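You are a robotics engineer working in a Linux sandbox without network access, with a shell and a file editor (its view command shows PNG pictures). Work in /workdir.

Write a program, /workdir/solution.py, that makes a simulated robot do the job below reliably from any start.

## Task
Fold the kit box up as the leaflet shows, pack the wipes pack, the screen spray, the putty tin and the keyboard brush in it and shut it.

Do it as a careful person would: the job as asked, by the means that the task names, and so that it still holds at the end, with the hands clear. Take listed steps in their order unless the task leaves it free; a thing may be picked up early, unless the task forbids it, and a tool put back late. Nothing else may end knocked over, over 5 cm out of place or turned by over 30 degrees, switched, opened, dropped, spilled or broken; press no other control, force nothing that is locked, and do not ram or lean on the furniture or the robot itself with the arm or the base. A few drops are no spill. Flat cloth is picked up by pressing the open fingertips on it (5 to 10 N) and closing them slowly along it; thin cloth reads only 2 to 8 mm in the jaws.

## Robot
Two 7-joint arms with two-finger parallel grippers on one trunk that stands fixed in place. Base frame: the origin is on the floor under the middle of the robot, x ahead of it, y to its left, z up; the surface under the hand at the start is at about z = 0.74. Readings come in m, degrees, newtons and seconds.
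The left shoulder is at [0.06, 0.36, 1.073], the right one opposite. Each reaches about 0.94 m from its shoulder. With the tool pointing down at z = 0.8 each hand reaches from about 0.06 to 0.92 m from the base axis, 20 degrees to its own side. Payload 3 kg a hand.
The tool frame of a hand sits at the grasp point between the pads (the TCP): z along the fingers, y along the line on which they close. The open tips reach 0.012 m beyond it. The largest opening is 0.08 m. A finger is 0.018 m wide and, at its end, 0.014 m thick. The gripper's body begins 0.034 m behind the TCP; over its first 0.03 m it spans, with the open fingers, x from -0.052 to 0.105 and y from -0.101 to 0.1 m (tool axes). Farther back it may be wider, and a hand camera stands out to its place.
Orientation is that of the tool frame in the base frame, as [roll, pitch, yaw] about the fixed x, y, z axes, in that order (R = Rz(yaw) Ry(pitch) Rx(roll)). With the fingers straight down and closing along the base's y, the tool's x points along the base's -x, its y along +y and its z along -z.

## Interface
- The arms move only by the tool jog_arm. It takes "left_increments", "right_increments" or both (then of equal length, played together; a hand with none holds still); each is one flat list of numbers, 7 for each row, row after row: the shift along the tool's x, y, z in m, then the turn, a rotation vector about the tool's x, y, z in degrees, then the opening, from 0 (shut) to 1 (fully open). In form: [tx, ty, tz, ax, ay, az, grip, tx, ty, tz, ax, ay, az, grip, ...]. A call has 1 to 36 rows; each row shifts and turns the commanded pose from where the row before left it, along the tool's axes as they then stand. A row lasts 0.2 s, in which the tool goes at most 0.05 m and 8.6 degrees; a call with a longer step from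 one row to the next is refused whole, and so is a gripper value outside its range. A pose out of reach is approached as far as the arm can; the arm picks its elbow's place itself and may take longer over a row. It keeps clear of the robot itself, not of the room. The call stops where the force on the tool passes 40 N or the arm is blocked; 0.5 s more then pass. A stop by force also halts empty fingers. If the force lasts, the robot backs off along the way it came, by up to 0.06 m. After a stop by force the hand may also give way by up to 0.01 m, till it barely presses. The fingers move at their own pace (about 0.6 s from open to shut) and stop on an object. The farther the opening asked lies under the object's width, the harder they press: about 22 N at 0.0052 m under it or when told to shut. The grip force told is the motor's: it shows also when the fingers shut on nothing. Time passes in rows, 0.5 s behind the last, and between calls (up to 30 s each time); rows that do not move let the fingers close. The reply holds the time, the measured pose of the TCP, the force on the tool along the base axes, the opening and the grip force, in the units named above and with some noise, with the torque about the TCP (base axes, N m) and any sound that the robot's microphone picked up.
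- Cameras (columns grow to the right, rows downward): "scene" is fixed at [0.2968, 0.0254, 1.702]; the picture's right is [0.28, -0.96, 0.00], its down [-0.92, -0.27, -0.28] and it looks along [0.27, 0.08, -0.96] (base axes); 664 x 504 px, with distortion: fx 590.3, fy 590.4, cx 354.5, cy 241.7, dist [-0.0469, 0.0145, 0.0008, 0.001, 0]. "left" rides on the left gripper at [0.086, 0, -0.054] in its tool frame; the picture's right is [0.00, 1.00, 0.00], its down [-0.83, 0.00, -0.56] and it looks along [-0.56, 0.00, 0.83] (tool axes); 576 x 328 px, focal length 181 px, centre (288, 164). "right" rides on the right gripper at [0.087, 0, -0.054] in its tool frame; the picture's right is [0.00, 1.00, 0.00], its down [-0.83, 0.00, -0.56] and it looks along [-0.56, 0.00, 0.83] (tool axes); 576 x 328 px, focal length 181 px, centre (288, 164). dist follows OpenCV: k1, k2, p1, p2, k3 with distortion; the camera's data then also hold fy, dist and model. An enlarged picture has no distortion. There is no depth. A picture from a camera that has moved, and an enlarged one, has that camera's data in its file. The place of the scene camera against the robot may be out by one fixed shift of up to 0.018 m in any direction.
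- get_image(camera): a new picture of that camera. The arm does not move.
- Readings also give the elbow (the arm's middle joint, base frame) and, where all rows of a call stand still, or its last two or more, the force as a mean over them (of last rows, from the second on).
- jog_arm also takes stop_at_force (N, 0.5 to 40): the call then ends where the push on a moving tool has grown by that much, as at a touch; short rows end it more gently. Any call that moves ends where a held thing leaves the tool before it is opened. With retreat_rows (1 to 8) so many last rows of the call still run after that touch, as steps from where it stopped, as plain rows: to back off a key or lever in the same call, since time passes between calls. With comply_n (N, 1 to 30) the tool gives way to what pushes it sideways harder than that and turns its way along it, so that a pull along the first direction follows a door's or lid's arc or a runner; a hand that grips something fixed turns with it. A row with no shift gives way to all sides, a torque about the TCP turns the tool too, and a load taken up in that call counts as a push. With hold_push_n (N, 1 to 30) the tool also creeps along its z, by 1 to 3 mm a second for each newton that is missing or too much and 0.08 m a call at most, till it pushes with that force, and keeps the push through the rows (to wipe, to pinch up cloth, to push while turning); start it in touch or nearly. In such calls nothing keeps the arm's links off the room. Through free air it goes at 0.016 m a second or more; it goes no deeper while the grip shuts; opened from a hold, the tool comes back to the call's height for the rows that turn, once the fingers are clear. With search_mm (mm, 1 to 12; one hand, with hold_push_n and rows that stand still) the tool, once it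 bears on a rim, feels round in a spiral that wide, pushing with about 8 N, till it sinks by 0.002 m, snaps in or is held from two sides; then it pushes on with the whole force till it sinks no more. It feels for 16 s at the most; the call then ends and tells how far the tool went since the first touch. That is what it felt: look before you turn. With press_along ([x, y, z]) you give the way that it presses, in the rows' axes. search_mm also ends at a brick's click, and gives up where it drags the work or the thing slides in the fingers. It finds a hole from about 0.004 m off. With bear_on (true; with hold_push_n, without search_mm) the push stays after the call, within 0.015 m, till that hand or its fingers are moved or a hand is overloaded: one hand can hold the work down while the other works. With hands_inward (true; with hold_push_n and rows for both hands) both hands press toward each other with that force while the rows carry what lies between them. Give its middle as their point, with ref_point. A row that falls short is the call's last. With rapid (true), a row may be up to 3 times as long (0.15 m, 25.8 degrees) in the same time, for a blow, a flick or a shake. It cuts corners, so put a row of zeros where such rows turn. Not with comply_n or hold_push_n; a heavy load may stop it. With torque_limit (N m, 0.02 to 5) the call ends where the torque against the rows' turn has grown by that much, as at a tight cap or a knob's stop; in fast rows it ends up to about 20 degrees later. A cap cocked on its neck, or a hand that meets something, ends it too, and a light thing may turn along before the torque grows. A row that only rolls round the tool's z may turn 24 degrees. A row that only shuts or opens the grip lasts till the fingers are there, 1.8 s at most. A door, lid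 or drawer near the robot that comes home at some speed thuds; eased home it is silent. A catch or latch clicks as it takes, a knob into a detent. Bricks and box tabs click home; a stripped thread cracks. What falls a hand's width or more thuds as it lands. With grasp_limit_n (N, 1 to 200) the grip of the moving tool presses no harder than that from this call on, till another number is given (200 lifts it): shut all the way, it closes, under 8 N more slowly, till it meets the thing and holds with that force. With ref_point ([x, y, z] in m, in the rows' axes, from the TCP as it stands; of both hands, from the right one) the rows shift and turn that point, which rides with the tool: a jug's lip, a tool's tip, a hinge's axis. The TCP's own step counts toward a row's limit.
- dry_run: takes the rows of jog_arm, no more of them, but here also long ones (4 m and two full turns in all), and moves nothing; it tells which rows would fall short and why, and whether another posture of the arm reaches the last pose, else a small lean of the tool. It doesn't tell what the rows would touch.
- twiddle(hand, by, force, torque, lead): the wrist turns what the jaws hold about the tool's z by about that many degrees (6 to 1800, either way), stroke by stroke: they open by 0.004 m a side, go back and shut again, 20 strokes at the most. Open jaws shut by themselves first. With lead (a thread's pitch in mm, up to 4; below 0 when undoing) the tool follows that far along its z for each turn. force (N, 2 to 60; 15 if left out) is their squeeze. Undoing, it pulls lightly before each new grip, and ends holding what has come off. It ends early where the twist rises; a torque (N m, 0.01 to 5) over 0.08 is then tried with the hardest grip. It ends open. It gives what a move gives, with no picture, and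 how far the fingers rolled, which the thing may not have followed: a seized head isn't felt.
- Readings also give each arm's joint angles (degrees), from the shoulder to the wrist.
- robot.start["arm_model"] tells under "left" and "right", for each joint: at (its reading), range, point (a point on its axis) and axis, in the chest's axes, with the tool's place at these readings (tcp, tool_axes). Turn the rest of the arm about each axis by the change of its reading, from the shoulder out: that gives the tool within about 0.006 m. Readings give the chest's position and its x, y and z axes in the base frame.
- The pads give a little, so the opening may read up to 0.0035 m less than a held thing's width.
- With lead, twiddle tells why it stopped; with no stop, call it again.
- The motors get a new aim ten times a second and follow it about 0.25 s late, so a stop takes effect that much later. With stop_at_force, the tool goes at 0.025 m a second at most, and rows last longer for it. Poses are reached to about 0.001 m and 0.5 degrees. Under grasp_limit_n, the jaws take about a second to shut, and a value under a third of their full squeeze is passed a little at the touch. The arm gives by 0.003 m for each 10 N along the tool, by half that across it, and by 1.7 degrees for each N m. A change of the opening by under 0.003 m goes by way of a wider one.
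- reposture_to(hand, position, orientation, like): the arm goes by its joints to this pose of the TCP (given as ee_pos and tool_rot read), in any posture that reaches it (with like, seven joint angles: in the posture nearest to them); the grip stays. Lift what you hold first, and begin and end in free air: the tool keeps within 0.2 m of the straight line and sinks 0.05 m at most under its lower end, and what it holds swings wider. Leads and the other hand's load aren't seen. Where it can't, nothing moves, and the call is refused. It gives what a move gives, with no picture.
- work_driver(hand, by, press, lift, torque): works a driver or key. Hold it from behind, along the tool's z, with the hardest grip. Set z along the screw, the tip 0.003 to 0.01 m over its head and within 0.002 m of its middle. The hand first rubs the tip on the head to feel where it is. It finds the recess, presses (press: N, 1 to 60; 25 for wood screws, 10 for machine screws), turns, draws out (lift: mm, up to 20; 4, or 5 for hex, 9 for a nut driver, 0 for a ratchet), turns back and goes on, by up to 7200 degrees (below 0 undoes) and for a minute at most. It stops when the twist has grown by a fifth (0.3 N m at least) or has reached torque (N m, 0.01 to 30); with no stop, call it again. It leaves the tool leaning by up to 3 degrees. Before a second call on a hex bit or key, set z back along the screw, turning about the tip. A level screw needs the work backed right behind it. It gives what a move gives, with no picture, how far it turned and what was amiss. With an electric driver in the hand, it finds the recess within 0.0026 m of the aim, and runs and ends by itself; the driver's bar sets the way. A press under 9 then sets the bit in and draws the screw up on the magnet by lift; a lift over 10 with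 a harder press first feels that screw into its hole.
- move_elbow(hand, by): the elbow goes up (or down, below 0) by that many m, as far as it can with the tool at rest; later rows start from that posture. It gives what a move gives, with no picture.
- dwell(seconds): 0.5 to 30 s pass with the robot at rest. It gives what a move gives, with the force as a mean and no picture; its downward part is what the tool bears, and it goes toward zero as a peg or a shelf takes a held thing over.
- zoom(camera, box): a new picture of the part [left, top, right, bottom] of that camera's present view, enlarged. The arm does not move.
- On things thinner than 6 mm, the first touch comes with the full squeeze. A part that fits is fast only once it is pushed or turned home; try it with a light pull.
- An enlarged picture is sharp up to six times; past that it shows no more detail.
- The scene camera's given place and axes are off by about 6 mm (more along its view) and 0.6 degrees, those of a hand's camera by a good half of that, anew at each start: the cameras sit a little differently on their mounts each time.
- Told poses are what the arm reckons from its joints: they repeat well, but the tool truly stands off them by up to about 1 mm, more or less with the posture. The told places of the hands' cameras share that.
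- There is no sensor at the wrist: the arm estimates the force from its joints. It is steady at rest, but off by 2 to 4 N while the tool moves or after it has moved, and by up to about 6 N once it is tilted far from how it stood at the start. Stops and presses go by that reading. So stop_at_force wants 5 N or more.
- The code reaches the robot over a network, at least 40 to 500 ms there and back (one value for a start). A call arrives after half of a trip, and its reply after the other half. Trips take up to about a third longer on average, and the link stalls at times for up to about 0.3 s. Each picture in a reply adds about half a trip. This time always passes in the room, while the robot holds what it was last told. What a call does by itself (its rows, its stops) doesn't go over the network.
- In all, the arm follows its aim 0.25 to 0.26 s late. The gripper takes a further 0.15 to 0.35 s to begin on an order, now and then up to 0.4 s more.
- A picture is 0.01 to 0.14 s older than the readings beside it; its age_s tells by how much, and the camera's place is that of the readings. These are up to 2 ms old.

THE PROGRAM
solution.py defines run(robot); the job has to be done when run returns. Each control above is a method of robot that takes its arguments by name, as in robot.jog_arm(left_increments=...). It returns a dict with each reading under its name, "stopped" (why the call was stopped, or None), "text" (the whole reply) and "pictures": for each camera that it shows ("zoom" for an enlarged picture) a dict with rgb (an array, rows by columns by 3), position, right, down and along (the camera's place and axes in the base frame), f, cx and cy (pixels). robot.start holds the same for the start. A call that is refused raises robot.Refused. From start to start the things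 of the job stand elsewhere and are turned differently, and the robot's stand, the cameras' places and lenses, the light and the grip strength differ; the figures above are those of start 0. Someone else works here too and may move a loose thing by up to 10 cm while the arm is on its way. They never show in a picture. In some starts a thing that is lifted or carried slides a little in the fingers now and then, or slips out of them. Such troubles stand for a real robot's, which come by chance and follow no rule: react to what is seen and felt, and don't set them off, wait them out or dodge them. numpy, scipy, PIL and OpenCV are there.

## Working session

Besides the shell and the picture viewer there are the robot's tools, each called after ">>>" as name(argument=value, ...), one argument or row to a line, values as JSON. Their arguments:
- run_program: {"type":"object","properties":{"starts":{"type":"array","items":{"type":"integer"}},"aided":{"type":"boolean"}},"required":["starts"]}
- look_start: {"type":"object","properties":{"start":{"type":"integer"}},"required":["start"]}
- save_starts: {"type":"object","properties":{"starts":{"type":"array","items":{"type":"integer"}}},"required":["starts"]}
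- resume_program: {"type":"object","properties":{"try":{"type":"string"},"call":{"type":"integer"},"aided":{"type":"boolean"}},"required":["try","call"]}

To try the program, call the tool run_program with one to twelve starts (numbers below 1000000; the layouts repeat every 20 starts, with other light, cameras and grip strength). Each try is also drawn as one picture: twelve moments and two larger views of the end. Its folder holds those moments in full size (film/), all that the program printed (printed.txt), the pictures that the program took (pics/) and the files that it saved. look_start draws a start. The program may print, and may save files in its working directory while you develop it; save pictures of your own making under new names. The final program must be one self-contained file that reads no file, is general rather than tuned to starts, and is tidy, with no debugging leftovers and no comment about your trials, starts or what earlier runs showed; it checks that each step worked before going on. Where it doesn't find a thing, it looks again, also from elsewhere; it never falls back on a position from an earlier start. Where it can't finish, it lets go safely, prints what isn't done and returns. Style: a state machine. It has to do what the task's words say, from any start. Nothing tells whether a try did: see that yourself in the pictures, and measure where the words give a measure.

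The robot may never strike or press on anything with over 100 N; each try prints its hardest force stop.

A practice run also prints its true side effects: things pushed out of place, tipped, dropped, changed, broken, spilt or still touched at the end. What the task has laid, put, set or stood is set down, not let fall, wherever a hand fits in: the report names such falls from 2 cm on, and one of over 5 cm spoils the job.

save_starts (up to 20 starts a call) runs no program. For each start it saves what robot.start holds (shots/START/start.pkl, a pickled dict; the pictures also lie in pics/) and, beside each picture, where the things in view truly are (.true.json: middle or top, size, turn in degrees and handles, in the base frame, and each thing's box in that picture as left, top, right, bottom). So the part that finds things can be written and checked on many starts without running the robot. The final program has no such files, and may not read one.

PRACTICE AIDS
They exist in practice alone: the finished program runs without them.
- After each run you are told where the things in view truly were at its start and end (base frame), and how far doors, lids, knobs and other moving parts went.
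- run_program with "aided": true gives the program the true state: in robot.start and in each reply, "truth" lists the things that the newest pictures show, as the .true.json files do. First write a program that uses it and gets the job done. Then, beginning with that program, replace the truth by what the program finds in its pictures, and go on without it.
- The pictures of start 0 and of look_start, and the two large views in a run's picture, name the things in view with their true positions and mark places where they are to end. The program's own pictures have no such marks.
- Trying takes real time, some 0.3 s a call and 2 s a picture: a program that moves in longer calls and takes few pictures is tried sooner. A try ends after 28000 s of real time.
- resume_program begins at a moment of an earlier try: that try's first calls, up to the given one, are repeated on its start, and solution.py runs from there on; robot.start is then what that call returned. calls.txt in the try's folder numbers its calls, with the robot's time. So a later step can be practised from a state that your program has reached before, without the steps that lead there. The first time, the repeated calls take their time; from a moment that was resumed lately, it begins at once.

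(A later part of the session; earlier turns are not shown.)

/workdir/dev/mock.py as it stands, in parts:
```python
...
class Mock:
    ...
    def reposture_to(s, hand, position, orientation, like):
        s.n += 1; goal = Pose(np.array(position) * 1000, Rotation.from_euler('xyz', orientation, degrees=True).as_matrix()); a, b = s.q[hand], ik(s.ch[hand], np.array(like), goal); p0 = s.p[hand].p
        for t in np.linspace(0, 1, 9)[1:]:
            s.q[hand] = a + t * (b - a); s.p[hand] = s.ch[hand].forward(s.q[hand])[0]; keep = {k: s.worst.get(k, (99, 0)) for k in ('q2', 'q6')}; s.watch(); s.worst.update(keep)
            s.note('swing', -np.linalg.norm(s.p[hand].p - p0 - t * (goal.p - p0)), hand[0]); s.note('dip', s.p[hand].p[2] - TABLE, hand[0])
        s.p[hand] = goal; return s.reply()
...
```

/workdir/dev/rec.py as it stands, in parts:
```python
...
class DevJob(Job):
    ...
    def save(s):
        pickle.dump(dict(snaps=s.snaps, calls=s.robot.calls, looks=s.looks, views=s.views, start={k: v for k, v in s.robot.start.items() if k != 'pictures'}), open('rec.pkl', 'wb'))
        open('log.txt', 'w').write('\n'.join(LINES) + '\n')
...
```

```bash
cd /workdir && cat src/a_base.py src/c_arms.py
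```

```text
"""Folds the kit box, packs the wipes, spray, putty and brush into it and shuts it.

Lengths are in mm and angles in degrees. In the box frame the origin lies on the table under the
middle of the base, y runs toward the lid, x away from the robot and z up.
"""
import contextlib
import math
import re
from collections import Counter, namedtuple

import cv2
import numpy as np
from scipy.optimize import least_squares
from scipy.spatial.transform import Rotation

HANDS = ('left', 'right')
TABLE = 740.0
X, Y, Z = np.eye(3)


class Trouble(Exception):
    """A step did not turn out as it should."""


# ---------------------------------------------------------------------------------- geometry

def vec(*values):
    return np.array(values, float)


def unit(v):
    return np.asarray(v, float) / np.linalg.norm(v)


def cs(angle):
    return math.cos(math.radians(angle)), math.sin(math.radians(angle))


def wrap(angle, period=360.0):
    return (angle + period / 2) % period - period / 2


def rot(axis, angle):
    x, y, z = unit(axis)
    c, s = cs(angle)
    cross = np.array([[0, -z, y], [z, 0, -x], [-y, x, 0]])
    return np.eye(3) + s * cross + (1 - c) * cross @ cross


def from_rotvec(v):
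    return Rotation.from_rotvec(v, degrees=True).as_matrix()


def to_rotvec(R):
    return Rotation.from_matrix(R).as_rotvec(degrees=True)


def upright(heading):
    """Tool axes with the fingers straight down and the camera toward the heading."""
    return rot(Z, heading) @ np.diag([1.0, -1.0, -1.0])


# ------------------------------------------------------------------------------- the blank

CARD = 3.0
SIDE_X, SIDE_LEN, EAR_Y = 78.8, 49.5, 80.7
FRONT_Y, FRONT_LEN, ROLL_LEN = -84.0, 49.2, 102.0
BACK_Y, BACK_LEN = 84.0, 49.0
WING_X = 74.5
FLAP_Y, FLAP_LEN = 291.0, 40.0
SIDES = {1: 'far', -1: 'near'}

Panel = namedtuple('Panel', 'parent crease outward outline')


def blank_panels():
    """The panels of the flat blank, parents first."""
    def panel(parent, crease, outward, outline):
        return Panel(parent, vec(*crease, CARD / 2), vec(*outward, 0), np.array(outline, float))

    def both_halves(half):
        return half + [(-x, y) for x, y in reversed(half)]

    panels = {
        'base': panel(None, (0, 0), (0, 1), both_halves([(SIDE_X, FRONT_Y), (SIDE_X, BACK_Y)])),
        'front': panel('base', (0, FRONT_Y), (0, -1), both_halves([(80, FRONT_Y), (80, -133.2)])),
        'rim': panel('front', (0, -133.2), (0, -1), both_halves([(77, -133.2), (77, -139.9)])),
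        'inner': panel('rim', (0, -139.9), (0, -1), both_halves([(76.5, -139.9), (73, -187)])),
        'back': panel('base', (0, BACK_Y), (0, 1), both_halves([(78, BACK_Y), (78, 133)])),
        'lid': panel('back', (0, 133), (0, 1), both_halves([(WING_X, 133), (WING_X, FLAP_Y)])),
        'flap': panel('lid', (0, FLAP_Y), (0, 1), both_halves([(69.5, FLAP_Y), (58, 331)])),
    }
    for s, side in SIDES.items():
        def half(points):
            return [(s * x, y) for x, y in points]

        wall = f'{side} wall'
        panels[wall] = panel('base', (s * SIDE_X, 0), (s, 0), half(
            [(SIDE_X, -EAR_Y), (128.3, -EAR_Y), (128.3, EAR_Y), (SIDE_X, EAR_Y)]))
        panels[f'{side} front ear'] = panel(wall, (0, -EAR_Y), (0, -1), half(
            [(81.5, -EAR_Y), (126.4, -EAR_Y), (126.4, -120), (116.5, -140), (81.5, -140)]))
        panels[f'{side} back ear'] = panel(wall, (0, EAR_Y), (0, 1), half(
            [(81.5, EAR_Y), (126.2, EAR_Y), (126.2, 116.5), (116, 136.5), (81.5, 136.5)]))
        panels[f'{side} wing'] = panel('lid', (s * WING_X, 0), (s, 0), half(
            [(WING_X, 139.3), (90.5, 147.5), (100, 158), (108, 171), (114.7, 186), (114.7, 269.5), (WING_X, 284.5)]))
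        panels[f'{side} tab'] = panel('inner', (0, -187), (0, -1), half(
            [(26, -187), (60, -187), (58, -190), (28, -190)]))
    return panels


PANELS = blank_panels()


class Box:
    """Where the box is believed to be and how far each crease is folded."""

    def __init__(self, x, y, yaw, hand=1, folds=None):
        self.x, self.y, self.yaw, self.hand = x, y, yaw, hand
        self.folds = dict(folds or dict.fromkeys(PANELS, 0.0))
        self.origin = vec(x, y, TABLE)
        self.axes = rot(Z, yaw) @ np.diag([1.0, hand, 1.0])

    def value(self, name):
        return self.folds[name] if name in PANELS else getattr(self, name)

    def changed(self, values):
        place = [values.get(name, getattr(self, name)) for name in ('x', 'y', 'yaw')]
        return Box(*place, self.hand, {name: values.get(name, a) for name, a in self.folds.items()})

    def world(self, point):
        return self.origin + np.asarray(point, float) @ self.axes.T

    def local(self, point):
        return (np.asarray(point, float) - self.origin) @ self.axes

    def placements(self):
        """For each panel the turn and shift that take it from the flat blank into the room."""
        placed = {'base': (self.axes, self.origin)}
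        for name, panel in PANELS.items():
            if panel.parent:
                R, p = placed[panel.parent]
                fold = rot((panel.outward[1], -panel.outward[0], 0), self.folds[name])
                placed[name] = (R @ fold, p + R @ (panel.crease - fold @ panel.crease))
        return placed

    def solids(self, names=PANELS):
        """The corners of each panel in the room."""
        placed = self.placements()
        return [SLABS[name] @ placed[name][0].T + placed[name][1] for name in names]


def prism(outline, height):
    return np.array([(x, y, z) for z in (0, height) for x, y in outline], float)


def rim_samples(outline, spacing=5.0):
    """Points along an outline, each with the direction of its edge."""
    points, directions = [], []
    for a, b in zip(outline, np.roll(outline, -1, axis=0)):
        count = int(np.linalg.norm(b - a) / spacing)
        for i in range(count):
            points.append(vec(*(a + (b - a) * (i + 0.5) / count), 0))
            directions.append(vec(*unit(b - a), 0))
    return np.array(points), np.array(directions)


SLABS = {name: prism(panel.outline, CARD) for name, panel in PANELS.items()}
RIMS = {name: rim_samples(panel.outline) for name, panel in PANELS.items()}


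# -------------------------------------------------------------------------------------- arms

Pose = namedtuple('Pose', 'p R opening', defaults=(None, None, None))
TIP = vec(0, 0, 12)
FINGER_WIDTH, FINGER_THICKNESS, FULL_OPENING = 17.2, 14.3, 80.0
ELBOW_OUT = 50.0
ROWS = 36


class Chain:
    """The kinematics of one arm."""

    def __init__(self, hand, start):
        model = start['arm_model'][hand]
        self.side = 1 if hand == 'left' else -1
        self.chest = (np.array(start['chest axes']).T, np.array(start['chest position']) * 1000)
        self.joints = list(zip(np.array(model['axis']), np.array(model['point']) * 1000, model['at']))
        self.tool = (np.array(model['tcp']) * 1000, np.array(model['tool_axes']).T)
        self.limits = np.array(model['range']).T
        self.shoulder = self.forward(model['at'])[1][0]

    def forward(self, angles):
        """The tool's pose, and a point on and the direction of each joint's axis."""
        R, p = self.chest
        points, axes = [], []
        for (axis, point, reading), angle in zip(self.joints, angles):
            points.append(R @ point + p)
            axes.append(R @ axis)
            turn = rot(axis, angle - reading)
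            R, p = R @ turn, p + R @ (point - turn @ point)
        return Pose(R @ self.tool[0] + p, R @ self.tool[1]), points, axes

    def elbow_circle(self, points):
        """How far the elbow is swung outward from its highest place, and the rise of its circle."""
        line = unit(points[4] - points[0])
        up = unit(Z - line * line[2])
        high, out = (points[3] - points[0]) @ up, (points[3] - points[0]) @ np.cross(up, line) * self.side
        return math.degrees(math.atan2(out, high)), math.hypot(out, high) * up[2]

    def off_the_trunk(self, pose):
        """The pose, moved out if the arm would have to fold up against the trunk for it."""
        outward = (pose.p - self.shoulder) * (1, 1, 0)
        return pose._replace(p=pose.p + unit(outward) * max(0, 375 - np.linalg.norm(outward)))

    def solve(self, pose):
        """Joint angles for a pose with the elbow swung out."""
        def misses(angles):
            tool, points, _ = self.forward(angles)
            return np.r_[tool.p - pose.p, 2 * to_rotvec(pose.R.T @ tool.R),
                         0.2 * (self.elbow_circle(points)[0] - ELBOW_OUT)]

        heading = wrap(math.degrees(math.atan2(-pose.R[1, 0], -pose.R[0, 0])) * self.side + 90) - 90
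        low, high = self.limits[0] + 4, self.limits[1] - 4
        low[1] = 8
        guess = np.clip([-40, ELBOW_OUT, 75, 130, -ELBOW_OUT, 50, 5 + ELBOW_OUT + heading], low + 1, high - 1)
        return least_squares(misses, guess, bounds=(low, high), max_nfev=40).x

    def parts(self, angles, tool, opening):
        """Capsules (two ends and a radius) that enclose the arm and its hand."""
        _, points, axes = self.forward(angles)
        shoulder, elbow, wrist = points[0], points[3], points[4]
        back, across = axes[4] * np.sign(axes[4] @ (elbow - wrist)), -axes[5]
        hand = [((0, 0, -240), (0, 0, -120), 46), ((0, 75, -64), (0, -75, -64), 31),
                ((88, 0, -56), (50, 0, -80), 19), ((-41, 0, -50), (-41, 0, -80), 16)]
        hand += [((0, s * (opening / 2 + 7), 2), (0, s * (opening / 2 + 18), -32), 13) for s in (1, -1)]
        return [(shoulder, elbow, 75), (wrist + 360 * back, wrist + 240 * back, 60),
                (wrist + 200 * back + 75 * across, wrist + 90 * across, 35),
                (wrist - 20 * across, wrist + 80 * across, 50), (wrist, tool.p - 207 * tool.R[:, 2], 48)
                ] + [(tool.p + tool.R @ a, tool.p + tool.R @ b, radius) for a, b, radius in hand]


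class Arms:
    """Moves the arms through way points given in the base frame."""

    def __init__(self, robot):
        self.robot = robot
        self.reading = robot.start
        self.chains = {hand: Chain(hand, robot.start) for hand in HANDS}
        self.aim = {hand: self.pose(hand) for hand in HANDS}
        self.clicks = 0
        self.carrying = False

    def call(self, control, **arguments):
        try:
            reply = getattr(self.robot, control)(**arguments)
        except self.robot.Refused as refusal:
            raise Trouble(f'{control} was refused: {refusal}') from refusal
        if 'left_ee_pos' in reply:
            self.reading = reply
        self.clicks += sum(line.count('click') for line in reply['text'].splitlines() if 'heard' in line)
        return reply

    def pose(self, hand):
        R = Rotation.from_euler('xyz', self.reading[f'{hand}_tool_rot'], degrees=True).as_matrix()
        return Pose(np.array(self.reading[f'{hand}_ee_pos']) * 1000, R, min(self.opening(hand), FULL_OPENING))

    def opening(self, hand):
        return self.reading[f'{hand}_width'] * 1000

    def force(self, hand):
        return np.array(self.reading[f'{hand}_ft_force'])

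    def angles(self, hand):
        return self.reading[f'{hand}_joint angles']

    def parts(self):
        return [part for hand in HANDS
                for part in self.chains[hand].parts(self.angles(hand), self.pose(hand), self.opening(hand))]

    def take_aim(self, hand):
        """Takes the measured pose as the one that further steps start from."""
        self.aim[hand] = self.pose(hand)._replace(opening=self.aim[hand].opening)

    def settle(self, hand):
        """Corrects the aim of a free hand for the drift that many relative steps add up to."""
        self.aim[hand] = self.aim[hand]._replace(p=self.pose(hand).p)

    def shifted(self, hand, shift, opening=None):
        return Pose(self.aim[hand].p + shift, None, opening)

    def plan_rows(self, paths, step, turn):
        """Cuts the paths into the same number of short steps for each hand."""
        rows = {hand: [self.aim[hand]] for hand in paths}
        for i in range(max(map(len, paths.values()))):
            legs = {}
            for hand, path in paths.items():
                now = rows[hand][-1]
                goal = Pose(*(old if new is None else new for old, new in zip(now, path[min(i, len(path) - 1)])))
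                legs[hand] = (now, goal.p - now.p, to_rotvec(now.R.T @ goal.R), goal.opening)
            count = max(math.ceil(max(np.linalg.norm(shift) / step, np.linalg.norm(spin) / turn, 1) - 1e-6)
                        for _, shift, spin, _ in legs.values())
            for hand, (now, shift, spin, opening) in legs.items():
                rows[hand] += [Pose(now.p + shift * k / count, now.R @ from_rotvec(spin * k / count), opening)
                               for k in range(1, count + 1)]
        return rows

    def move(self, paths, step=40.0, turn=8.0, rest=0, **options):
        """Plays the hands' paths together; a row goes at most step mm and turn degrees."""
        rows = {hand: poses + poses[-1:] * rest for hand, poses in self.plan_rows(paths, step, turn).items()}
        while len(next(iter(rows.values()))) > 1:
            increments = {
                f'{hand}_increments': [
                    float(value) for a, b in zip(poses, poses[1:ROWS + 1])
                    for value in (*(a.R.T @ (b.p - a.p) / 1000), *to_rotvec(a.R.T @ b.R), b.opening / FULL_OPENING)]
                for hand, poses in rows.items()}
            reply = self.call('jog_arm', **increments, **options)
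            self.aim.update({hand: poses[:ROWS + 1][-1] for hand, poses in rows.items()})
            if not reply['stopped'] and 'out of reach' not in reply['text']:
                rows = {hand: poses[ROWS:] for hand, poses in rows.items()}
                continue
            for hand in HANDS if reply['stopped'] else paths:
                self.take_aim(hand)
            if 'left the tool' not in (reply['stopped'] or '') or self.carrying:
                raise Trouble(f"a move ended early: {reply['stopped'] or 'out of reach'}")
            row = int(re.search(r'stopped in row (\d+)', reply['text']).group(1))
            rows = self.plan_rows({hand: poses[row:] for hand, poses in rows.items()}, step, turn)

    def lower(self, hand, pose, force=7):
        """Goes down to a pose, or until the hand meets something; tells how far over the pose it ended."""
        try:
            self.move({hand: [pose]}, step=4, stop_at_force=force)
        except Trouble:
            self.take_aim(hand)
        return self.aim[hand].p[2] - pose.p[2]

    def grip(self, hand, opening):
        self.move({hand: [Pose(opening=opening)]}, rest=1)

    def swing(self, hand, pose):
        """Goes by the joints to a pose in free air, arriving with the elbow swung out."""
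        angles = self.chains[hand].solve(pose)
        reply = self.call('reposture_to', hand=hand, position=(pose.p / 1000).tolist(), like=angles.tolist(),
                          orientation=Rotation.from_matrix(pose.R).as_euler('xyz', degrees=True).tolist())
        self.take_aim(hand)
        if reply['stopped']:
            raise Trouble(f"a swing ended early: {reply['stopped']}")

    def spread(self, *hands):
        """Swings the elbows of free hands out again, which keeps the two wrists apart."""
        for hand in hands or HANDS:
            self.settle(hand)
            chain, pose = self.chains[hand], self.aim[hand]
            swivel, rise = chain.elbow_circle(chain.forward(self.angles(hand))[1])
            if 4 < swivel < 0.8 * ELBOW_OUT:
                self.call('move_elbow', hand=hand, by=rise * (cs(ELBOW_OUT)[0] - cs(swivel)[0]) / 1000)
            elif swivel <= 4:
                high = pose._replace(p=vec(*pose.p[:2], max(pose.p[2], TABLE + 200)))
                with contextlib.suppress(Trouble):
                    self.move({hand: [high]})
                self.swing(hand, chain.off_the_trunk(high))
                self.move({hand: [pose._replace(p=vec(*self.aim[hand].p[:2], pose.p[2] + 60)), pose]})

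    def press(self, hand, force, travel=8.0, direction=-Z, give=0.3):
        """Goes on in a direction until the hand bears with this force; tells whether it met something."""
        idle, first = self.force(hand), self.aim[hand].p
        for _ in range(12):
            borne = (idle - self.force(hand)) @ direction
            if abs(borne - force) < max(1.5, 0.12 * force):
                return True
            if borne < 2 and (self.aim[hand].p - first) @ direction > travel:
                return False
            advance = min(6.0, give * (force - borne) + (1.0 if borne < 2 else 0))
            self.move({hand: [self.shifted(hand, advance * direction)]}, step=2, rest=1)
        return (idle - self.force(hand)) @ direction > force / 2
```

```bash
cd /workdir && ls runs/106_start105 runs/107_start105 && cat runs/106_start105/printed.txt && cat tmp/cl.py && cat mk.sh && python3 tmp/cl.py 106_start105 300 400 | cut -c1-220
```

```text
runs/106_start105:
calls.txt
film
film.png
pics
printed.txt
solution.py

runs/107_start105:
calls.txt
film
film.png
pics
printed.txt
solution.py
roll front wall: a move ended early: stopped in row 5 (left hand): the force on the tool passed its limit at 40 N (the readings are from after the stop); the commanded pose is now the measured one
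pack thing: a move ended early: stopped in row 18 (left hand): the held thing left the tool; the commanded pose is now the measured one
check packing: not in its place: screen spray
pick thing: a finger landed on something beside the screen spray
take stock: a move ended early: out of reach
take stock: a move ended early: out of reach
take stock: a move ended early: out of reach
take stock: a move ended early: out of reach
not done: pick thing and the steps after it
"""cl.py RUN a b : calls in the box frame"""
exec(open('/workdir/tmp/lk.py').read().split("if __name__")[0])
exec(open('/workdir/dev/rec.py').read().split('def seg_gap')[0])
R = load(sys.argv[1]); a, b = (int(sys.argv[2]), int(sys.argv[3])) if len(sys.argv) > 3 else (0, 9999)
box = [mkbox(v['box']) for v in R['snaps'].values() if v['box']][0]
first = min(v['n'] for v in R['snaps'].values()); hands = HANDS[::-box.hand]; last = None
for i, (n, kw, rep) in enumerate(R['calls'], first + 1):
    for L in R['looks']:
        if L['n'] == i: box = mkbox(L['after'])
    if 'left_ee_pos' in rep and a <= i <= b and n not in ('get_image',):
        T = {}
        for t in rep.get('truth') or []:
            if t['name'] == 'kit box': T['box'] = box.local(np.array(t['centre']) * 1000).round(); T['tilt'] = t['tilt']
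            elif 'now' in t and abs(t['now']) > 0.6:
                w = t['name'].split()[2:]
                if w[0] in ('left', 'right'): w[0] = 'far' if (w[0] == 'right') == (box.hand > 0) else 'near'
                T[''.join(x[0] for x in w) if t['name'] not in TN else TN[t['name']][:3]] = round(t['now'])
        o = f'{i} {n[:3]}{max(len(kw.get(h + "_increments", [])) for h in HANDS) // 7}'
        for h, k in zip(hands, 'FD'):
            o += f" {k}{box.local(np.array(rep[h + '_ee_pos']) * 1000)}{(np.array(rep[h + '_ft_force']) @ box.axes).round()}w{rep[h + '_width'] * 1000:.0f}"
        t = ' '.join(f'{k}={v}' for k, v in sorted(T.items()))
        print(' '.join((o + ' ' + (t if t != last else '')).replace('. ', ' ').replace('.]', ']').split()).replace('[ ', '[')); last = t
#!/bin/bash
# mk.sh 'practice arguments' [extra file]
cd /workdir; cat src/*.py | sed -e "s/    def run(self):/    def run(self, first):/; s/state, failures = 'survey', Counter()/state, failures = first, Counter()/; s/state = getattr(self, state)()/state = self.step(state)/" > solution.py
cat dev/rec.py $2 >> solution.py; printf "\n\ndef run(robot):\n    practice(robot, $1)\n" >> solution.py; python3 -m py_compile solution.py && dateTraceback (most recent call last):
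  File "/workdir/tmp/cl.py", line 4, in <module>
    R = load(sys.argv[1]); a, b = (int(sys.argv[2]), int(sys.argv[3])) if len(sys.argv) > 3 else (0, 9999)
  File "<string>", line 22, in load
FileNotFoundError: [Errno 2] No such file or directory: '/workdir/runs/106_start105/rec.pkl'
```

```bash
cd /workdir && sed -n 280,400p runs/106_start105/calls.txt | cut -c1-200; cat runs/107_start105/printed.txt | head -50; cat dev/rec.py
```

```text
280 465.4 s get_image
281 466.6 s jog_arm
282 469.2 s jog_arm
283 470.7 s jog_arm
284 473.9 s jog_arm
285 481.1 s jog_arm
286 485.0 s jog_arm
287 487.3 s jog_arm
288 488.7 s jog_arm
289 490.2 s jog_arm
290 493.6 s jog_arm
291 495.1 s jog_arm
292 496.4 s jog_arm
293 497.8 s jog_arm
294 500.9 s jog_arm
295 501.0 s get_image
296 501.3 s get_image
297 501.9 s get_image
298 502.2 s get_image
299 502.5 s get_image
300 506.5 s jog_arm
301 509.5 s jog_arm
302 511.1 s jog_arm
303 511.3 s get_image
304 513.0 s jog_arm
305 514.7 s jog_arm
306 516.1 s jog_arm
307 518.5 s jog_arm
308 519.8 s jog_arm
309 524.1 s jog_arm
310 525.0 s jog_arm
311 527.4 s jog_arm
312 530.8 s jog_arm
313 531.0 s get_image
314 531.2 s get_image
315 532.8 s jog_arm
316 532.9 s get_image
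317 533.1 s get_image
318 533.9 s get_image
319 534.2 s get_image
320 534.4 s get_image
321 538.6 s jog_arm
322 541.8 s jog_arm
323 543.0 s move_elbow
324 544.4 s jog_arm
325 544.6 s get_image
326 546.2 s jog_arm
327 547.8 s jog_arm
328 548.9 s jog_arm
329 550.5 s jog_arm
330 551.7 s jog_arm
331 554.8 s jog_arm
332 555.0 s get_image
333 556.0 s jog_arm
334 559.4 s jog_arm
335 560.3 s jog_arm
336 561.3 s jog_arm
337 562.8 s jog_arm
338 564.5 s jog_arm
339 567.9 s jog_arm
340 568.0 s get_image
341 568.3 s get_image
342 569.1 s get_image
343 569.4 s get_image
344 569.6 s get_image
345 573.6 s jog_arm
346 575.8 s jog_arm
347 577.3 s jog_arm
348 577.5 s get_image
349 579.0 s jog_arm
350 580.7 s jog_arm
351 582.3 s jog_arm
352 583.8 s jog_arm
353 585.0 s jog_arm
354 591.8 s jog_arm
355 592.0 s get_image
356 592.9 s jog_arm
357 596.0 s jog_arm
358 596.8 s jog_arm
359 597.9 s jog_arm
360 599.3 s jog_arm
361 601.0 s jog_arm
362 604.5 s jog_arm
363 604.6 s get_image
364 604.9 s get_image
365 606.4 s jog_arm
366 607.2 s jog_arm
367 608.3 s jog_arm
368 608.4 s get_image
369 608.7 s get_image
370 610.2 s jog_arm
371 610.4 s get_image
372 610.6 s get_image
373 611.4 s get_image
374 611.7 s get_image
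375 612.0 s get_image
376 616.6 s jog_arm
377 619.9 s jog_arm
378 621.3 s jog_arm
379 622.7 s jog_arm
380 623.7 s jog_arm
381 624.6 s jog_arm
382 627.2 s jog_arm
383 630.6 s jog_arm
384 630.8 s get_image
385 631.0 s get_image
386 635.6 s jog_arm
387 635.8 s get_image
388 641.8 s jog_arm
389 642.6 s jog_arm
390 643.5 s jog_arm
391 644.7 s jog_arm
392 649.1 s jog_arm
393 649.2 s get_image
394 654.9 s jog_arm
395 655.9 s jog_arm
396 656.8 s jog_arm
397 658.0 s jog_arm
398 663.0 s jog_arm
399 663.1 s get_image
400 668.9 s jog_arm
[0.3925, -0.074, 0.792] [175.9, -0.1, 178.5] 0.0799 [2.2, 0.1, 0.1]
    kit box [0.423, -0.112, 0.742] -2.0 0 None
    wipes pack [0.391, -0.132, 0.753] 177.0 0 None
    screen spray [0.391, -0.074, 0.753] 88.0 0 None
    kit box left back ear [0.376, -0.028, 0.765] None None 87.7
    kit box right back ear [0.479, -0.032, 0.766] None None 87.1
[0.3925, -0.074, 0.792] [175.9, -0.1, 178.5] 0.0799 [2.2, 0.1, 0.1]
    kit box [0.424, -0.113, 0.741] -2.0 0 None
    wipes pack [0.391, -0.133, 0.753] 177.0 0 None
    screen spray [0.391, -0.075, 0.753] 88.0 0 None
    kit box left back ear [0.376, -0.03, 0.765] None None 88.3
    kit box right back ear [0.479, -0.033, 0.766] None None 87.1
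[0.392, -0.0762, 0.8223] [176.6, 0.0, 178.3] 0.0799 [2.6, 0.9, -1.2]
    kit box [0.417, -0.109, 0.758] -7.0 9 None
    wipes pack [0.383, -0.128, 0.767] 173.0 9 None
    screen spray [0.388, -0.071, 0.776] 83.0 9 None
    kit box left back ear [0.376, -0.027, 0.795] None None 87.6
    kit box right back ear [0.478, -0.039, 0.795] None None 87.1
[0.3921, -0.0787, 0.852] [176.6, 0.0, 178.3] 0.0799 [0.3, -0.2, -1.8]
    kit box [0.414, -0.108, 0.782] -9.0 14 None
    wipes pack [0.379, -0.126, 0.789] 170.0 14 None
    screen spray [0.386, -0.07, 0.803] 80.0 14 None
    kit box left back ear [0.376, -0.027, 0.826] None None 87.4
    kit box right back ear [0.478, -0.043, 0.823] None None 87.1
[0.3915, -0.0802, 0.8824] [176.6, 0.0, 178.3] 0.0799 [0.4, 0.4, -2.0]
    kit box [0.412, -0.106, 0.807] -9.0 17 None
    wipes pack [0.376, -0.127, 0.813] 170.0 17 None
    screen spray [0.385, -0.071, 0.83] 80.0 17 None
    kit box left back ear [0.376, -0.027, 0.856] None None 86.9
    kit box right back ear [0.477, -0.045, 0.852] None None 87.1


# ======================================================================= practice-only recorder
import pickle, os, copy
np.set_printoptions(precision=1, suppress=True, linewidth=200)
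TN = {'kit box front wall': 'front', 'kit box wall top': 'rim', 'kit box inner wall': 'inner', 'kit box back wall': 'back', 'kit box lid': 'lid', 'kit box lid flap': 'flap'}
def short(n): return ''.join(w[0] for w in n.split()) if ' ' in n else n[:2]
def seg_gap(a, b):
    t = np.linspace(0, 1, 12)[:, None]; A = a[0] + t * (a[1] - a[0]); B = b[0] + t * (b[1] - b[0])
    return np.linalg.norm(A[:, None] - B[None], axis=2).min() - a[2] - b[2]
PN = 'upper fore strut j6 wrist flange bar cam block fA fB'.split()
def gap_of(parts):
    n = len(parts) // 2
    t = np.linspace(0, 1, 12)[:, None]; P = np.array([a + t * (b - a) for a, b, r in parts]); r = np.array([p[2] for p in parts])
    D = np.linalg.norm(P[:n, None, :, None] - P[None, n:, None], axis=-1).min((2, 3)) - r[:n, None] - r[n:]
    i, j = np.unravel_index(D.argmin(), D.shape)
    return D[i, j], PN[i], PN[j]
class Rec:
    def __init__(s, robot):
        s.r = robot; s.start = robot.start; s.Refused = robot.Refused; s.truth = []; s.n = 0; s.job = None; s.calls = []; s.gap = (999,); s.verbose = False; s.fmax = 0
    def __getattr__(s, name):
        def f(**kw):
            r = getattr(s.r, name)(**kw); s.n += 1
            if r.get('truth'): s.truth = r['truth']
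            s.calls.append((name, kw, {k: v for k, v in r.items() if k != 'pictures'}))
            if 'left_ee_pos' in r and s.job:
                s.job.arms.reading = r; s.gap = min(s.gap, gap_of(s.job.arms.parts()))
                s.fmax = max(s.fmax, *[np.linalg.norm(r[h + '_ft_force']) for h in HANDS])
            ex = [l[:170] for l in r['text'].split('\n') if any(k in l for k in ('heard', 'out of reach', 'stopped in', 'left the'))]
            if ex: say('   !', s.n, ex)
            if s.verbose and name == 'jog_arm': s.job.log('     .')
            return r
        return f
LINES = []
def say(*a): LINES.append(' '.join(map(str, a)))
def plain(o):
    if isinstance(o, tuple) and hasattr(o, '_fields'): return ('NT', type(o).__name__, [plain(v) for v in o])
    if isinstance(o, dict): return {k: plain(v) for k, v in o.items()}
    if isinstance(o, (list, tuple)): return type(o)(plain(v) for v in o)
    return o
def rich(o):
    if isinstance(o, tuple) and len(o) == 3 and isinstance(o[0], str) and o[0] == 'NT': return globals()[o[1]](*[rich(v) for v in o[2]])
    if isinstance(o, dict): return {k: rich(v) for k, v in o.items()}
    if isinstance(o, (list, tuple)): return type(o)(rich(v) for v in o)
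    return o
class DevJob(Job):
    def __init__(s, robot):
        rec = Rec(robot); super().__init__(rec); rec.job = s; s.looks = []; s.snaps = {}; s.views = []; s.trail = []
    def true_state(s):
        out = {}
        for t in s.robot.truth:
            n = t['name']
            if n == 'kit box': out['pose'] = (np.array(t['centre']) * 1000, t['yaw'], t['tilt'])
            elif 'now' in t:
                if n in TN: out[TN[n]] = t['now']
                else:
                    w = n.split()[2:]; far = (w[0] == 'right') == (s.box.hand > 0)
                    out[('far ' if far else 'near ') + ' '.join(w[1:]).replace('side', 'wall').replace('lid wing', 'wing')] = t['now']
        return out
    def log(s, tag):
        a = s.arms; out = f"{tag} #{s.robot.n} t={a.reading['t']:.0f}"
        if s.box is None: return say(out)
        for h, k in ((s.front_hand, 'F'), (s.lid_hand, 'D')):
            out += f" {k}{np.round(s.box.local(a.pose(h).p))}{np.round(np.array(a.reading[h + '_ft_force']) @ s.box.axes)}w{a.opening(h):.0f}"
        out = out.replace('. ', ' ').replace('.]', ']').replace('  ', ' ').replace('  ', ' ').replace('[ ', '[')
        T = s.true_state(); p = T.pop('pose', None)
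        say(out, ' '.join(f'{short(n)}={v:.0f}' for n, v in sorted(T.items()) if abs(v) > 0.6), f'box{s.box.local(p[0])} tilt{p[2]}' if p else '')
    def view(s, camera):
        v = super().view(camera); x = (camera, {k: w for k, w in vars(v).items() if k in ('told', 'focal', 'centre', 'dist')}, np.uint8(np.clip(v.raw, 0, 255)), v.free > 0.5, s.true_state() if s.box else None)
        s.seen = getattr(s, 'seen', []) + [x]; s.views.append((s.robot.n, x, s.robot.truth))
        return v
    def note_things(s, views, *a):
        seen = super().note_things(views, *a); T = {t['name']: t for t in s.robot.truth}
        say(f'  things #{s.robot.n}', *[f"{short(n)}{s.box.local(s.spots[n].p)[:2].round()}" + (f"e{(s.spots[n].p[:2] - np.array(T[n]['centre'][:2]) * 1000).round()}" if n in T else '') for n in seen]); return seen
    def look(s, *a, **k):
        before = s.box; s.seen = s.seen[-2:] if 'views' in k or len(a) > 1 else []
        try: return super().look(*a, **k)
        finally:
            T = {}
            for x in s.seen: T.update(x[4])
            p = T.pop('pose', None)
            s.looks.append(dict(n=s.robot.n, before=vars(before), after=vars(s.box), args=(a[:1], {}), seen=s.seen, cams={n: vars(c).copy() for n, c in s.cameras.items()}))
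            say(f"  look #{s.robot.n} sh{LAST[0].share:.2f}/{LAST[0].count} at {s.box.x:.0f},{s.box.y:.0f},{s.box.yaw:.0f}", f"err{-s.box.local(p[0])[:2]} {wrap(s.box.yaw - p[1], 180):.1f}" if p else '',
                  ' '.join(f"{short(n)}={v:.0f}" + (f"/{T[n]:.0f}" if n in T else '') for n, v in s.box.folds.items() if (abs(v) > 0.6 or abs(T.get(n, 0)) > 2) and not (v == 90 and abs(T.get(n, 90) - 90) < 3)))
    def snap(s, state):
        key = state if state not in s.snaps else f'{state}@{s.robot.n}'
        s.snaps[key] = dict(n=s.robot.n, box=s.box and dict(vars(s.box)), cameras={n: dict(vars(c)) for n, c in s.cameras.items()}, aim={h: tuple(p) for h, p in s.arms.aim.items()},
                            carrying=s.arms.carrying, clicks=s.arms.clicks, extra=plain({k: v for k, v in vars(s).items() if k in KEEP}))
    def step(s, state):
        if state == s.stop or s.fails >= s.tries: return 'done'
        s.snap(state); s.robot.gap = (999,); s.robot.fmax = 0; n0 = s.robot.n; mark = ''
        try: return getattr(s, state)()
        except Trouble as t:
            say('TROUBLE', state, t); s.log('   at'); s.fails += 1; mark = '!'
            if s.fails >= s.tries: return 'done'
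            raise
        finally:
            g = s.robot.gap; sw = [round(s.arms.chains[h].elbow_circle(s.arms.chains[h].forward(s.arms.angles(h))[1])[0]) for h in HANDS]
            say(f"== {state} #{n0}-{s.robot.n} t={s.arms.reading['t']:.0f} gap {g[0]:.0f}{g[1:]} fmax {s.robot.fmax:.0f} sw{sw}")
            s.trail.append(short(state.replace('_', ' ')) + f'{n0}' + mark + (f'(gap{g[0]:.0f})' if g[0] < 20 else '') + (f'(f{s.robot.fmax:.0f})' if s.robot.fmax > 38 else ''))
    def save(s):
        pickle.dump(dict(snaps=s.snaps, calls=s.robot.calls, looks=s.looks, views=s.views, start={k: v for k, v in s.robot.start.items() if k != 'pictures'}), open('rec.pkl', 'wb'))
        open('log.txt', 'w').write('\n'.join(LINES) + '\n')
    def restore(s, folder, state):
        v = pickle.load(open(f'/workdir/runs/{folder}/rec.pkl', 'rb'))['snaps'][state]; b = v['box']
        s.box = Box(b['x'], b['y'], b['yaw'], b['hand'], b['folds']); s.robot.n = v['n']
        for n, c in v['cameras'].items(): vars(s.cameras[n]).update(c)
        s.arms.aim = {h: Pose(*p) for h, p in v['aim'].items()}; vars(s).update(rich(v['extra'])); s.arms.carrying = v.get('carrying', False); s.arms.clicks = v.get('clicks', 0)
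KEEP = ('front_hand', 'lid_hand', 'table', 'spots', 'packed', 'holding', 'farthest', 'load', 'held', 'facing', 'cleared', 'troubled')
LAST = [None]; _fit = fit_box
def fit_box(*a, **k):
    LAST[0] = _fit(*a, **k); return LAST[0]
def practice(robot, resume=None, state='survey', stop=None, tries=1, verbose=False, cls=None, loud=False, then=None):
    if resume and 'arm_model' not in robot.start:
        robot.start['arm_model'] = pickle.load(open(f'/workdir/runs/{resume}/rec.pkl', 'rb'))['start']['arm_model']
    job = (cls or DevJob)(robot); job.robot.verbose = verbose; job.stop = stop; job.tries = tries; job.fails = 0
    if resume: job.restore(resume, state)
    try: job.run(then or state.split('@')[0])
    finally:
        job.snap('end'); job.save()
        print('\n'.join(l for l in LINES if loud or l.startswith('TROUBLE'))); print(' '.join(job.trail))
    return job
```

View /workdir/runs/106_start105/film.png

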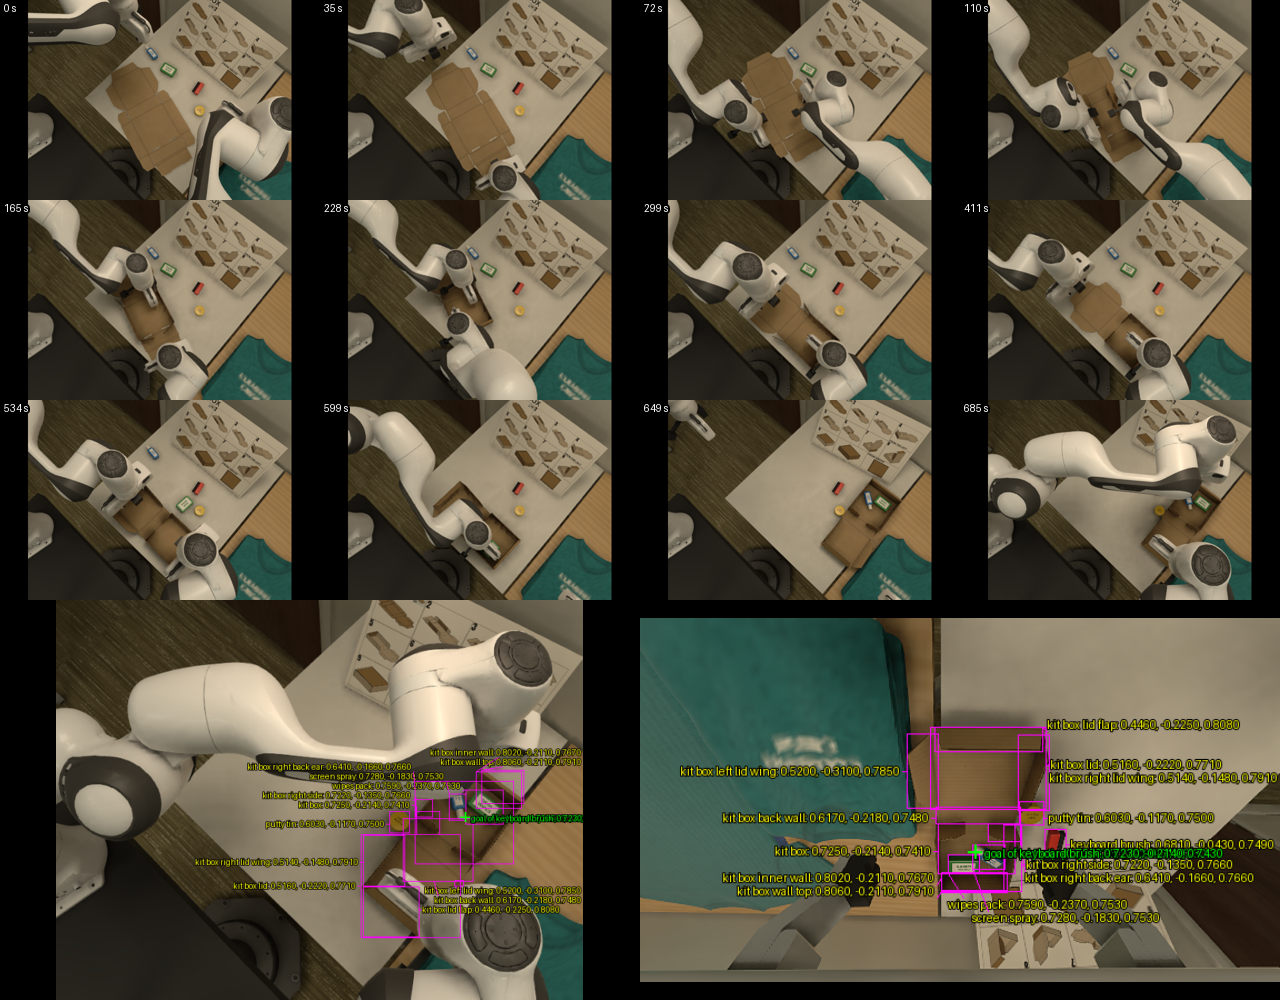

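```bash
cd /workdir && ls tmp | head -150; ls | head -30
```

```text
a.png
all.py
avg.py
b.png
cal.py
cal2.py
cl.py
col.py
cz.py
dr2.py
drift.py
e1.py
e2.py
e3.py
e4.py
ed.py
eg.py
ev.py
ev2.py
ev3.py
felt.py
final_106.py
fl.py
geo.py
ih.py
ih2.py
ik.py
it.py
j4.py
j5.py
jt.py
k1.py
k2.py
k3.py
k4.py
keys.py
lay.py
lk.py
m0.png
m1.png
m2.png
m3.png
map.log
map.pkl
mont.py
mv.py
o0.txt
o1.txt
o12.txt
o17.txt
o5.txt
p.sh
pack.py
pack2.py
pk.py
pl.py
q.sh
rect.py
rimhold.py
showmap.py
src_082
src_085
src_089
src_098
src_105
sw.py
t.py
t1.py
t10.py
t11.py
t12.py
t2.py
t3.py
t4.py
t5.py
t6.py
t7.py
t8.py
t9.py
tab.py
tables.pkl
ti.py
top.py
tr.py
trim.pkl
trim2.pkl
trimev.py
trimev2.py
trimset.py
truth.pkl
tx.py
v1.py
v2.py
x1.py
__pycache__
dev
mk.sh
pics
runs
shots
solution.py
src
start0
tmp
```

```bash
cd /workdir && cat > solution.py <<'EOF'
import numpy as np
from PIL import Image
def run(robot):
    robot.reposture_to(hand='left', position=[0.43, 0.47, 0.98], orientation=[180, 0, 180])
    robot.reposture_to(hand='right', position=[0.43, -0.47, 0.98], orientation=[180, 0, 180])
    r = robot.get_image(camera='scene')
    Image.fromarray(r['pictures']['scene']['rgb']).save('full.png')
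    r = robot.zoom(camera='scene', box=[360, 0, 664, 300])
    Image.fromarray(r['pictures']['zoom']['rgb']).save('leaf.png')
EOF
find . -iname '*leaf*' | head; find runs -path '*pics*' -name '*zoom*' | head
```

```text
runs/007_start1/pics/021_zoom.png
runs/007_start1/pics/002_zoom.json
runs/007_start1/pics/021_zoom.json
runs/007_start1/pics/019_zoom.json
runs/007_start1/pics/002_zoom.png
runs/007_start1/pics/019_zoom.png
runs/033_start1/pics/001_zoom.png
runs/033_start1/pics/001_zoom.json
runs/057_start5/pics/022_zoom.json
runs/057_start5/pics/017_zoom.json
```

```bash
cd /workdir && ls -la pics | head -20; ls runs/001*/ runs/001*/pics runs/002*/pics 2>/dev/null | head -60
```

```text
total 8
drwxr-xr-x  2 agent agent 4096 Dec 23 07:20 .
drwxr-xr-x 10 agent agent 4096 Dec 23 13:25 ..
runs/002_start1/pics:
000_left.json
000_left.png
000_right.json
000_right.png
000_scene.json
000_scene.png
001_zoom.json
001_zoom.png
002_zoom.json
002_zoom.png
003_zoom.json
003_zoom.png
004_zoom.json
004_zoom.png
005_zoom.json
005_zoom.png
007_zoom.json
007_zoom.png
008_zoom.json
008_zoom.png
010_zoom.json
010_zoom.png
011_scene.json
011_scene.png
```

>>> run_program(
  starts=[105],
)

```text
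start 105: the program ran to its end; ended at 4 s after 4 calls; force stops 0; side effects: none; picture: runs/108_start105/film.png
truly, at the start (base frame, m): kit box middle [0.416, -0.025, 0.741], turned -18.0 degrees; wipes pack middle [0.655, 0.117, 0.75], turned 100.0 degrees; kit box inside top [0.417, -0.023, 0.743], turned -18.0 degrees; screen spray middle [0.666, 0.242, 0.75], turned -11.0 degrees; putty tin middle [0.603, -0.117, 0.75], turned -88.0 degrees; keyboard brush middle [0.681, -0.043, 0.749], turned 9.0 degrees; kit box right front ear middle [0.482, -0.161, 0.741], turned to -0.0 degrees (shut 90.0, open 0.0); folded teal t-shirt middle [0.514, -0.479, 0.769], turned -89.0 degrees; folded teal t-shirt middle [0.519, -0.472, 0.75], turned -91.0 degrees; kit box right side middle [0.515, -0.056, 0.741], turned to -0.0 degrees (shut 90.0, open 0.0); kit box right lid wing middle [0.57, 0.152, 0.741], turned to 0.0 degrees (shut 90.0, open 0.0); kit box inner wall middle [0.367, -0.182, 0.741], turned to 0.0 degrees (shut 90.0, open 0.0); kit box lid flap middle [0.51, 0.272, 0.741], turned to 0.0 degrees (shut 90.0, open 0.0); kit box wall top middle [0.375, -0.155, 0.741], turned to -0.0 degrees (shut 90.0, open 0.0); kit box lid middle [0.48, 0.177, 0.741], turned to 0.0 degrees (shut 90.0, open 0.0); kit box front wall middle [0.384, -0.129, 0.741], turned to -0.0 degrees (shut 90.0, open 0.0)
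truly, at the end (base frame, m): kit box middle [0.416, -0.025, 0.741], turned -18.0 degrees; wipes pack middle [0.655, 0.117, 0.75], turned 100.0 degrees; kit box inside top [0.417, -0.023, 0.743], turned -18.0 degrees; screen spray middle [0.666, 0.242, 0.75], turned -11.0 degrees; putty tin middle [0.603, -0.117, 0.75], turned -88.0 degrees; keyboard brush middle [0.681, -0.043, 0.749], turned 9.0 degrees; folded teal t-shirt middle [0.514, -0.479, 0.769], turned -89.0 degrees; folded teal t-shirt middle [0.519, -0.472, 0.75], turned -91.0 degrees; kit box lid flap middle [0.51, 0.272, 0.741], turned to 0.0 degrees (shut 90.0, open 0.0); kit box left lid wing middle [0.392, 0.209, 0.741], turned to 0.0 degrees (shut 90.0, open 0.0); kit box inner wall middle [0.367, -0.182, 0.741], turned to 0.0 degrees (shut 90.0, open 0.0); kit box lid middle [0.48, 0.177, 0.741], turned to 0.0 degrees (shut 90.0, open 0.0); kit box right front ear middle [0.482, -0.161, 0.741], turned to -0.0 degrees (shut 90.0, open 0.0); kit box wall top middle [0.375, -0.155, 0.741], turned to -0.0 degrees (shut 90.0, open 0.0); kit box front wall middle [0.384, -0.129, 0.741], turned to -0.0 degrees (shut 90.0, open 0.0); kit box right lid wing middle [0.57, 0.152, 0.741], turned to 0.0 degrees (shut 90.0, open 0.0)
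truly, parts that move: kit box right front ear turns from 90 (shut) to 0 (open) degrees: -0 at the start, -0 to -0 on the way, -0 at the end; kit box right side turns from 90 (shut) to 0 (open) degrees: -0 at the start, -0 to -0 on the way, -0 at the end; kit box right lid wing turns from 90 (shut) to 0 (open) degrees: 0 at the start, 0 to 0 on the way, 0 at the end; kit box inner wall turns from 90 (shut) to 0 (open) degrees: 0 at the start, 0 to 0 on the way, 0 at the end; kit box lid flap turns from 90 (shut) to 0 (open) degrees: 0 at the start, 0 to 0 on the way, 0 at the end; kit box wall top turns from 90 (shut) to 0 (open) degrees: -0 at the start, -0 to -0 on the way, -0 at the end; kit box lid turns from 90 (shut) to 0 (open) degrees: 0 at the start, 0 to 0 on the way, 0 at the end; kit box front wall turns from 90 (shut) to 0 (open) degrees: -0 at the start, -0 to -0 on the way, -0 at the end
```

View /workdir/runs/108_start105/leaf.png

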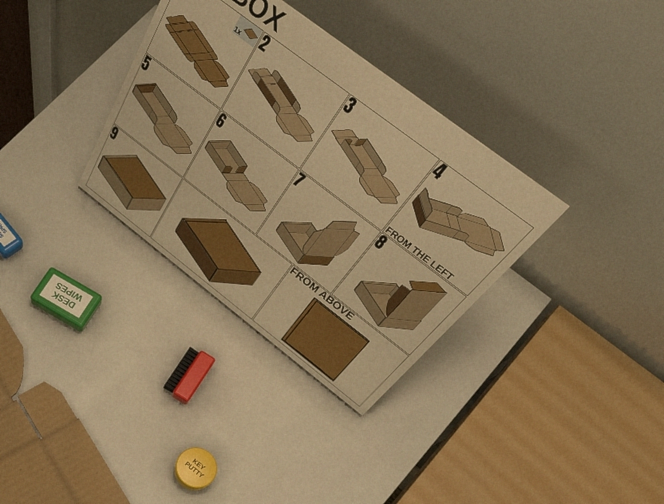

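```bash
cd /workdir && cp tmp/final_106.py solution.py
```

```text
(no output)
```

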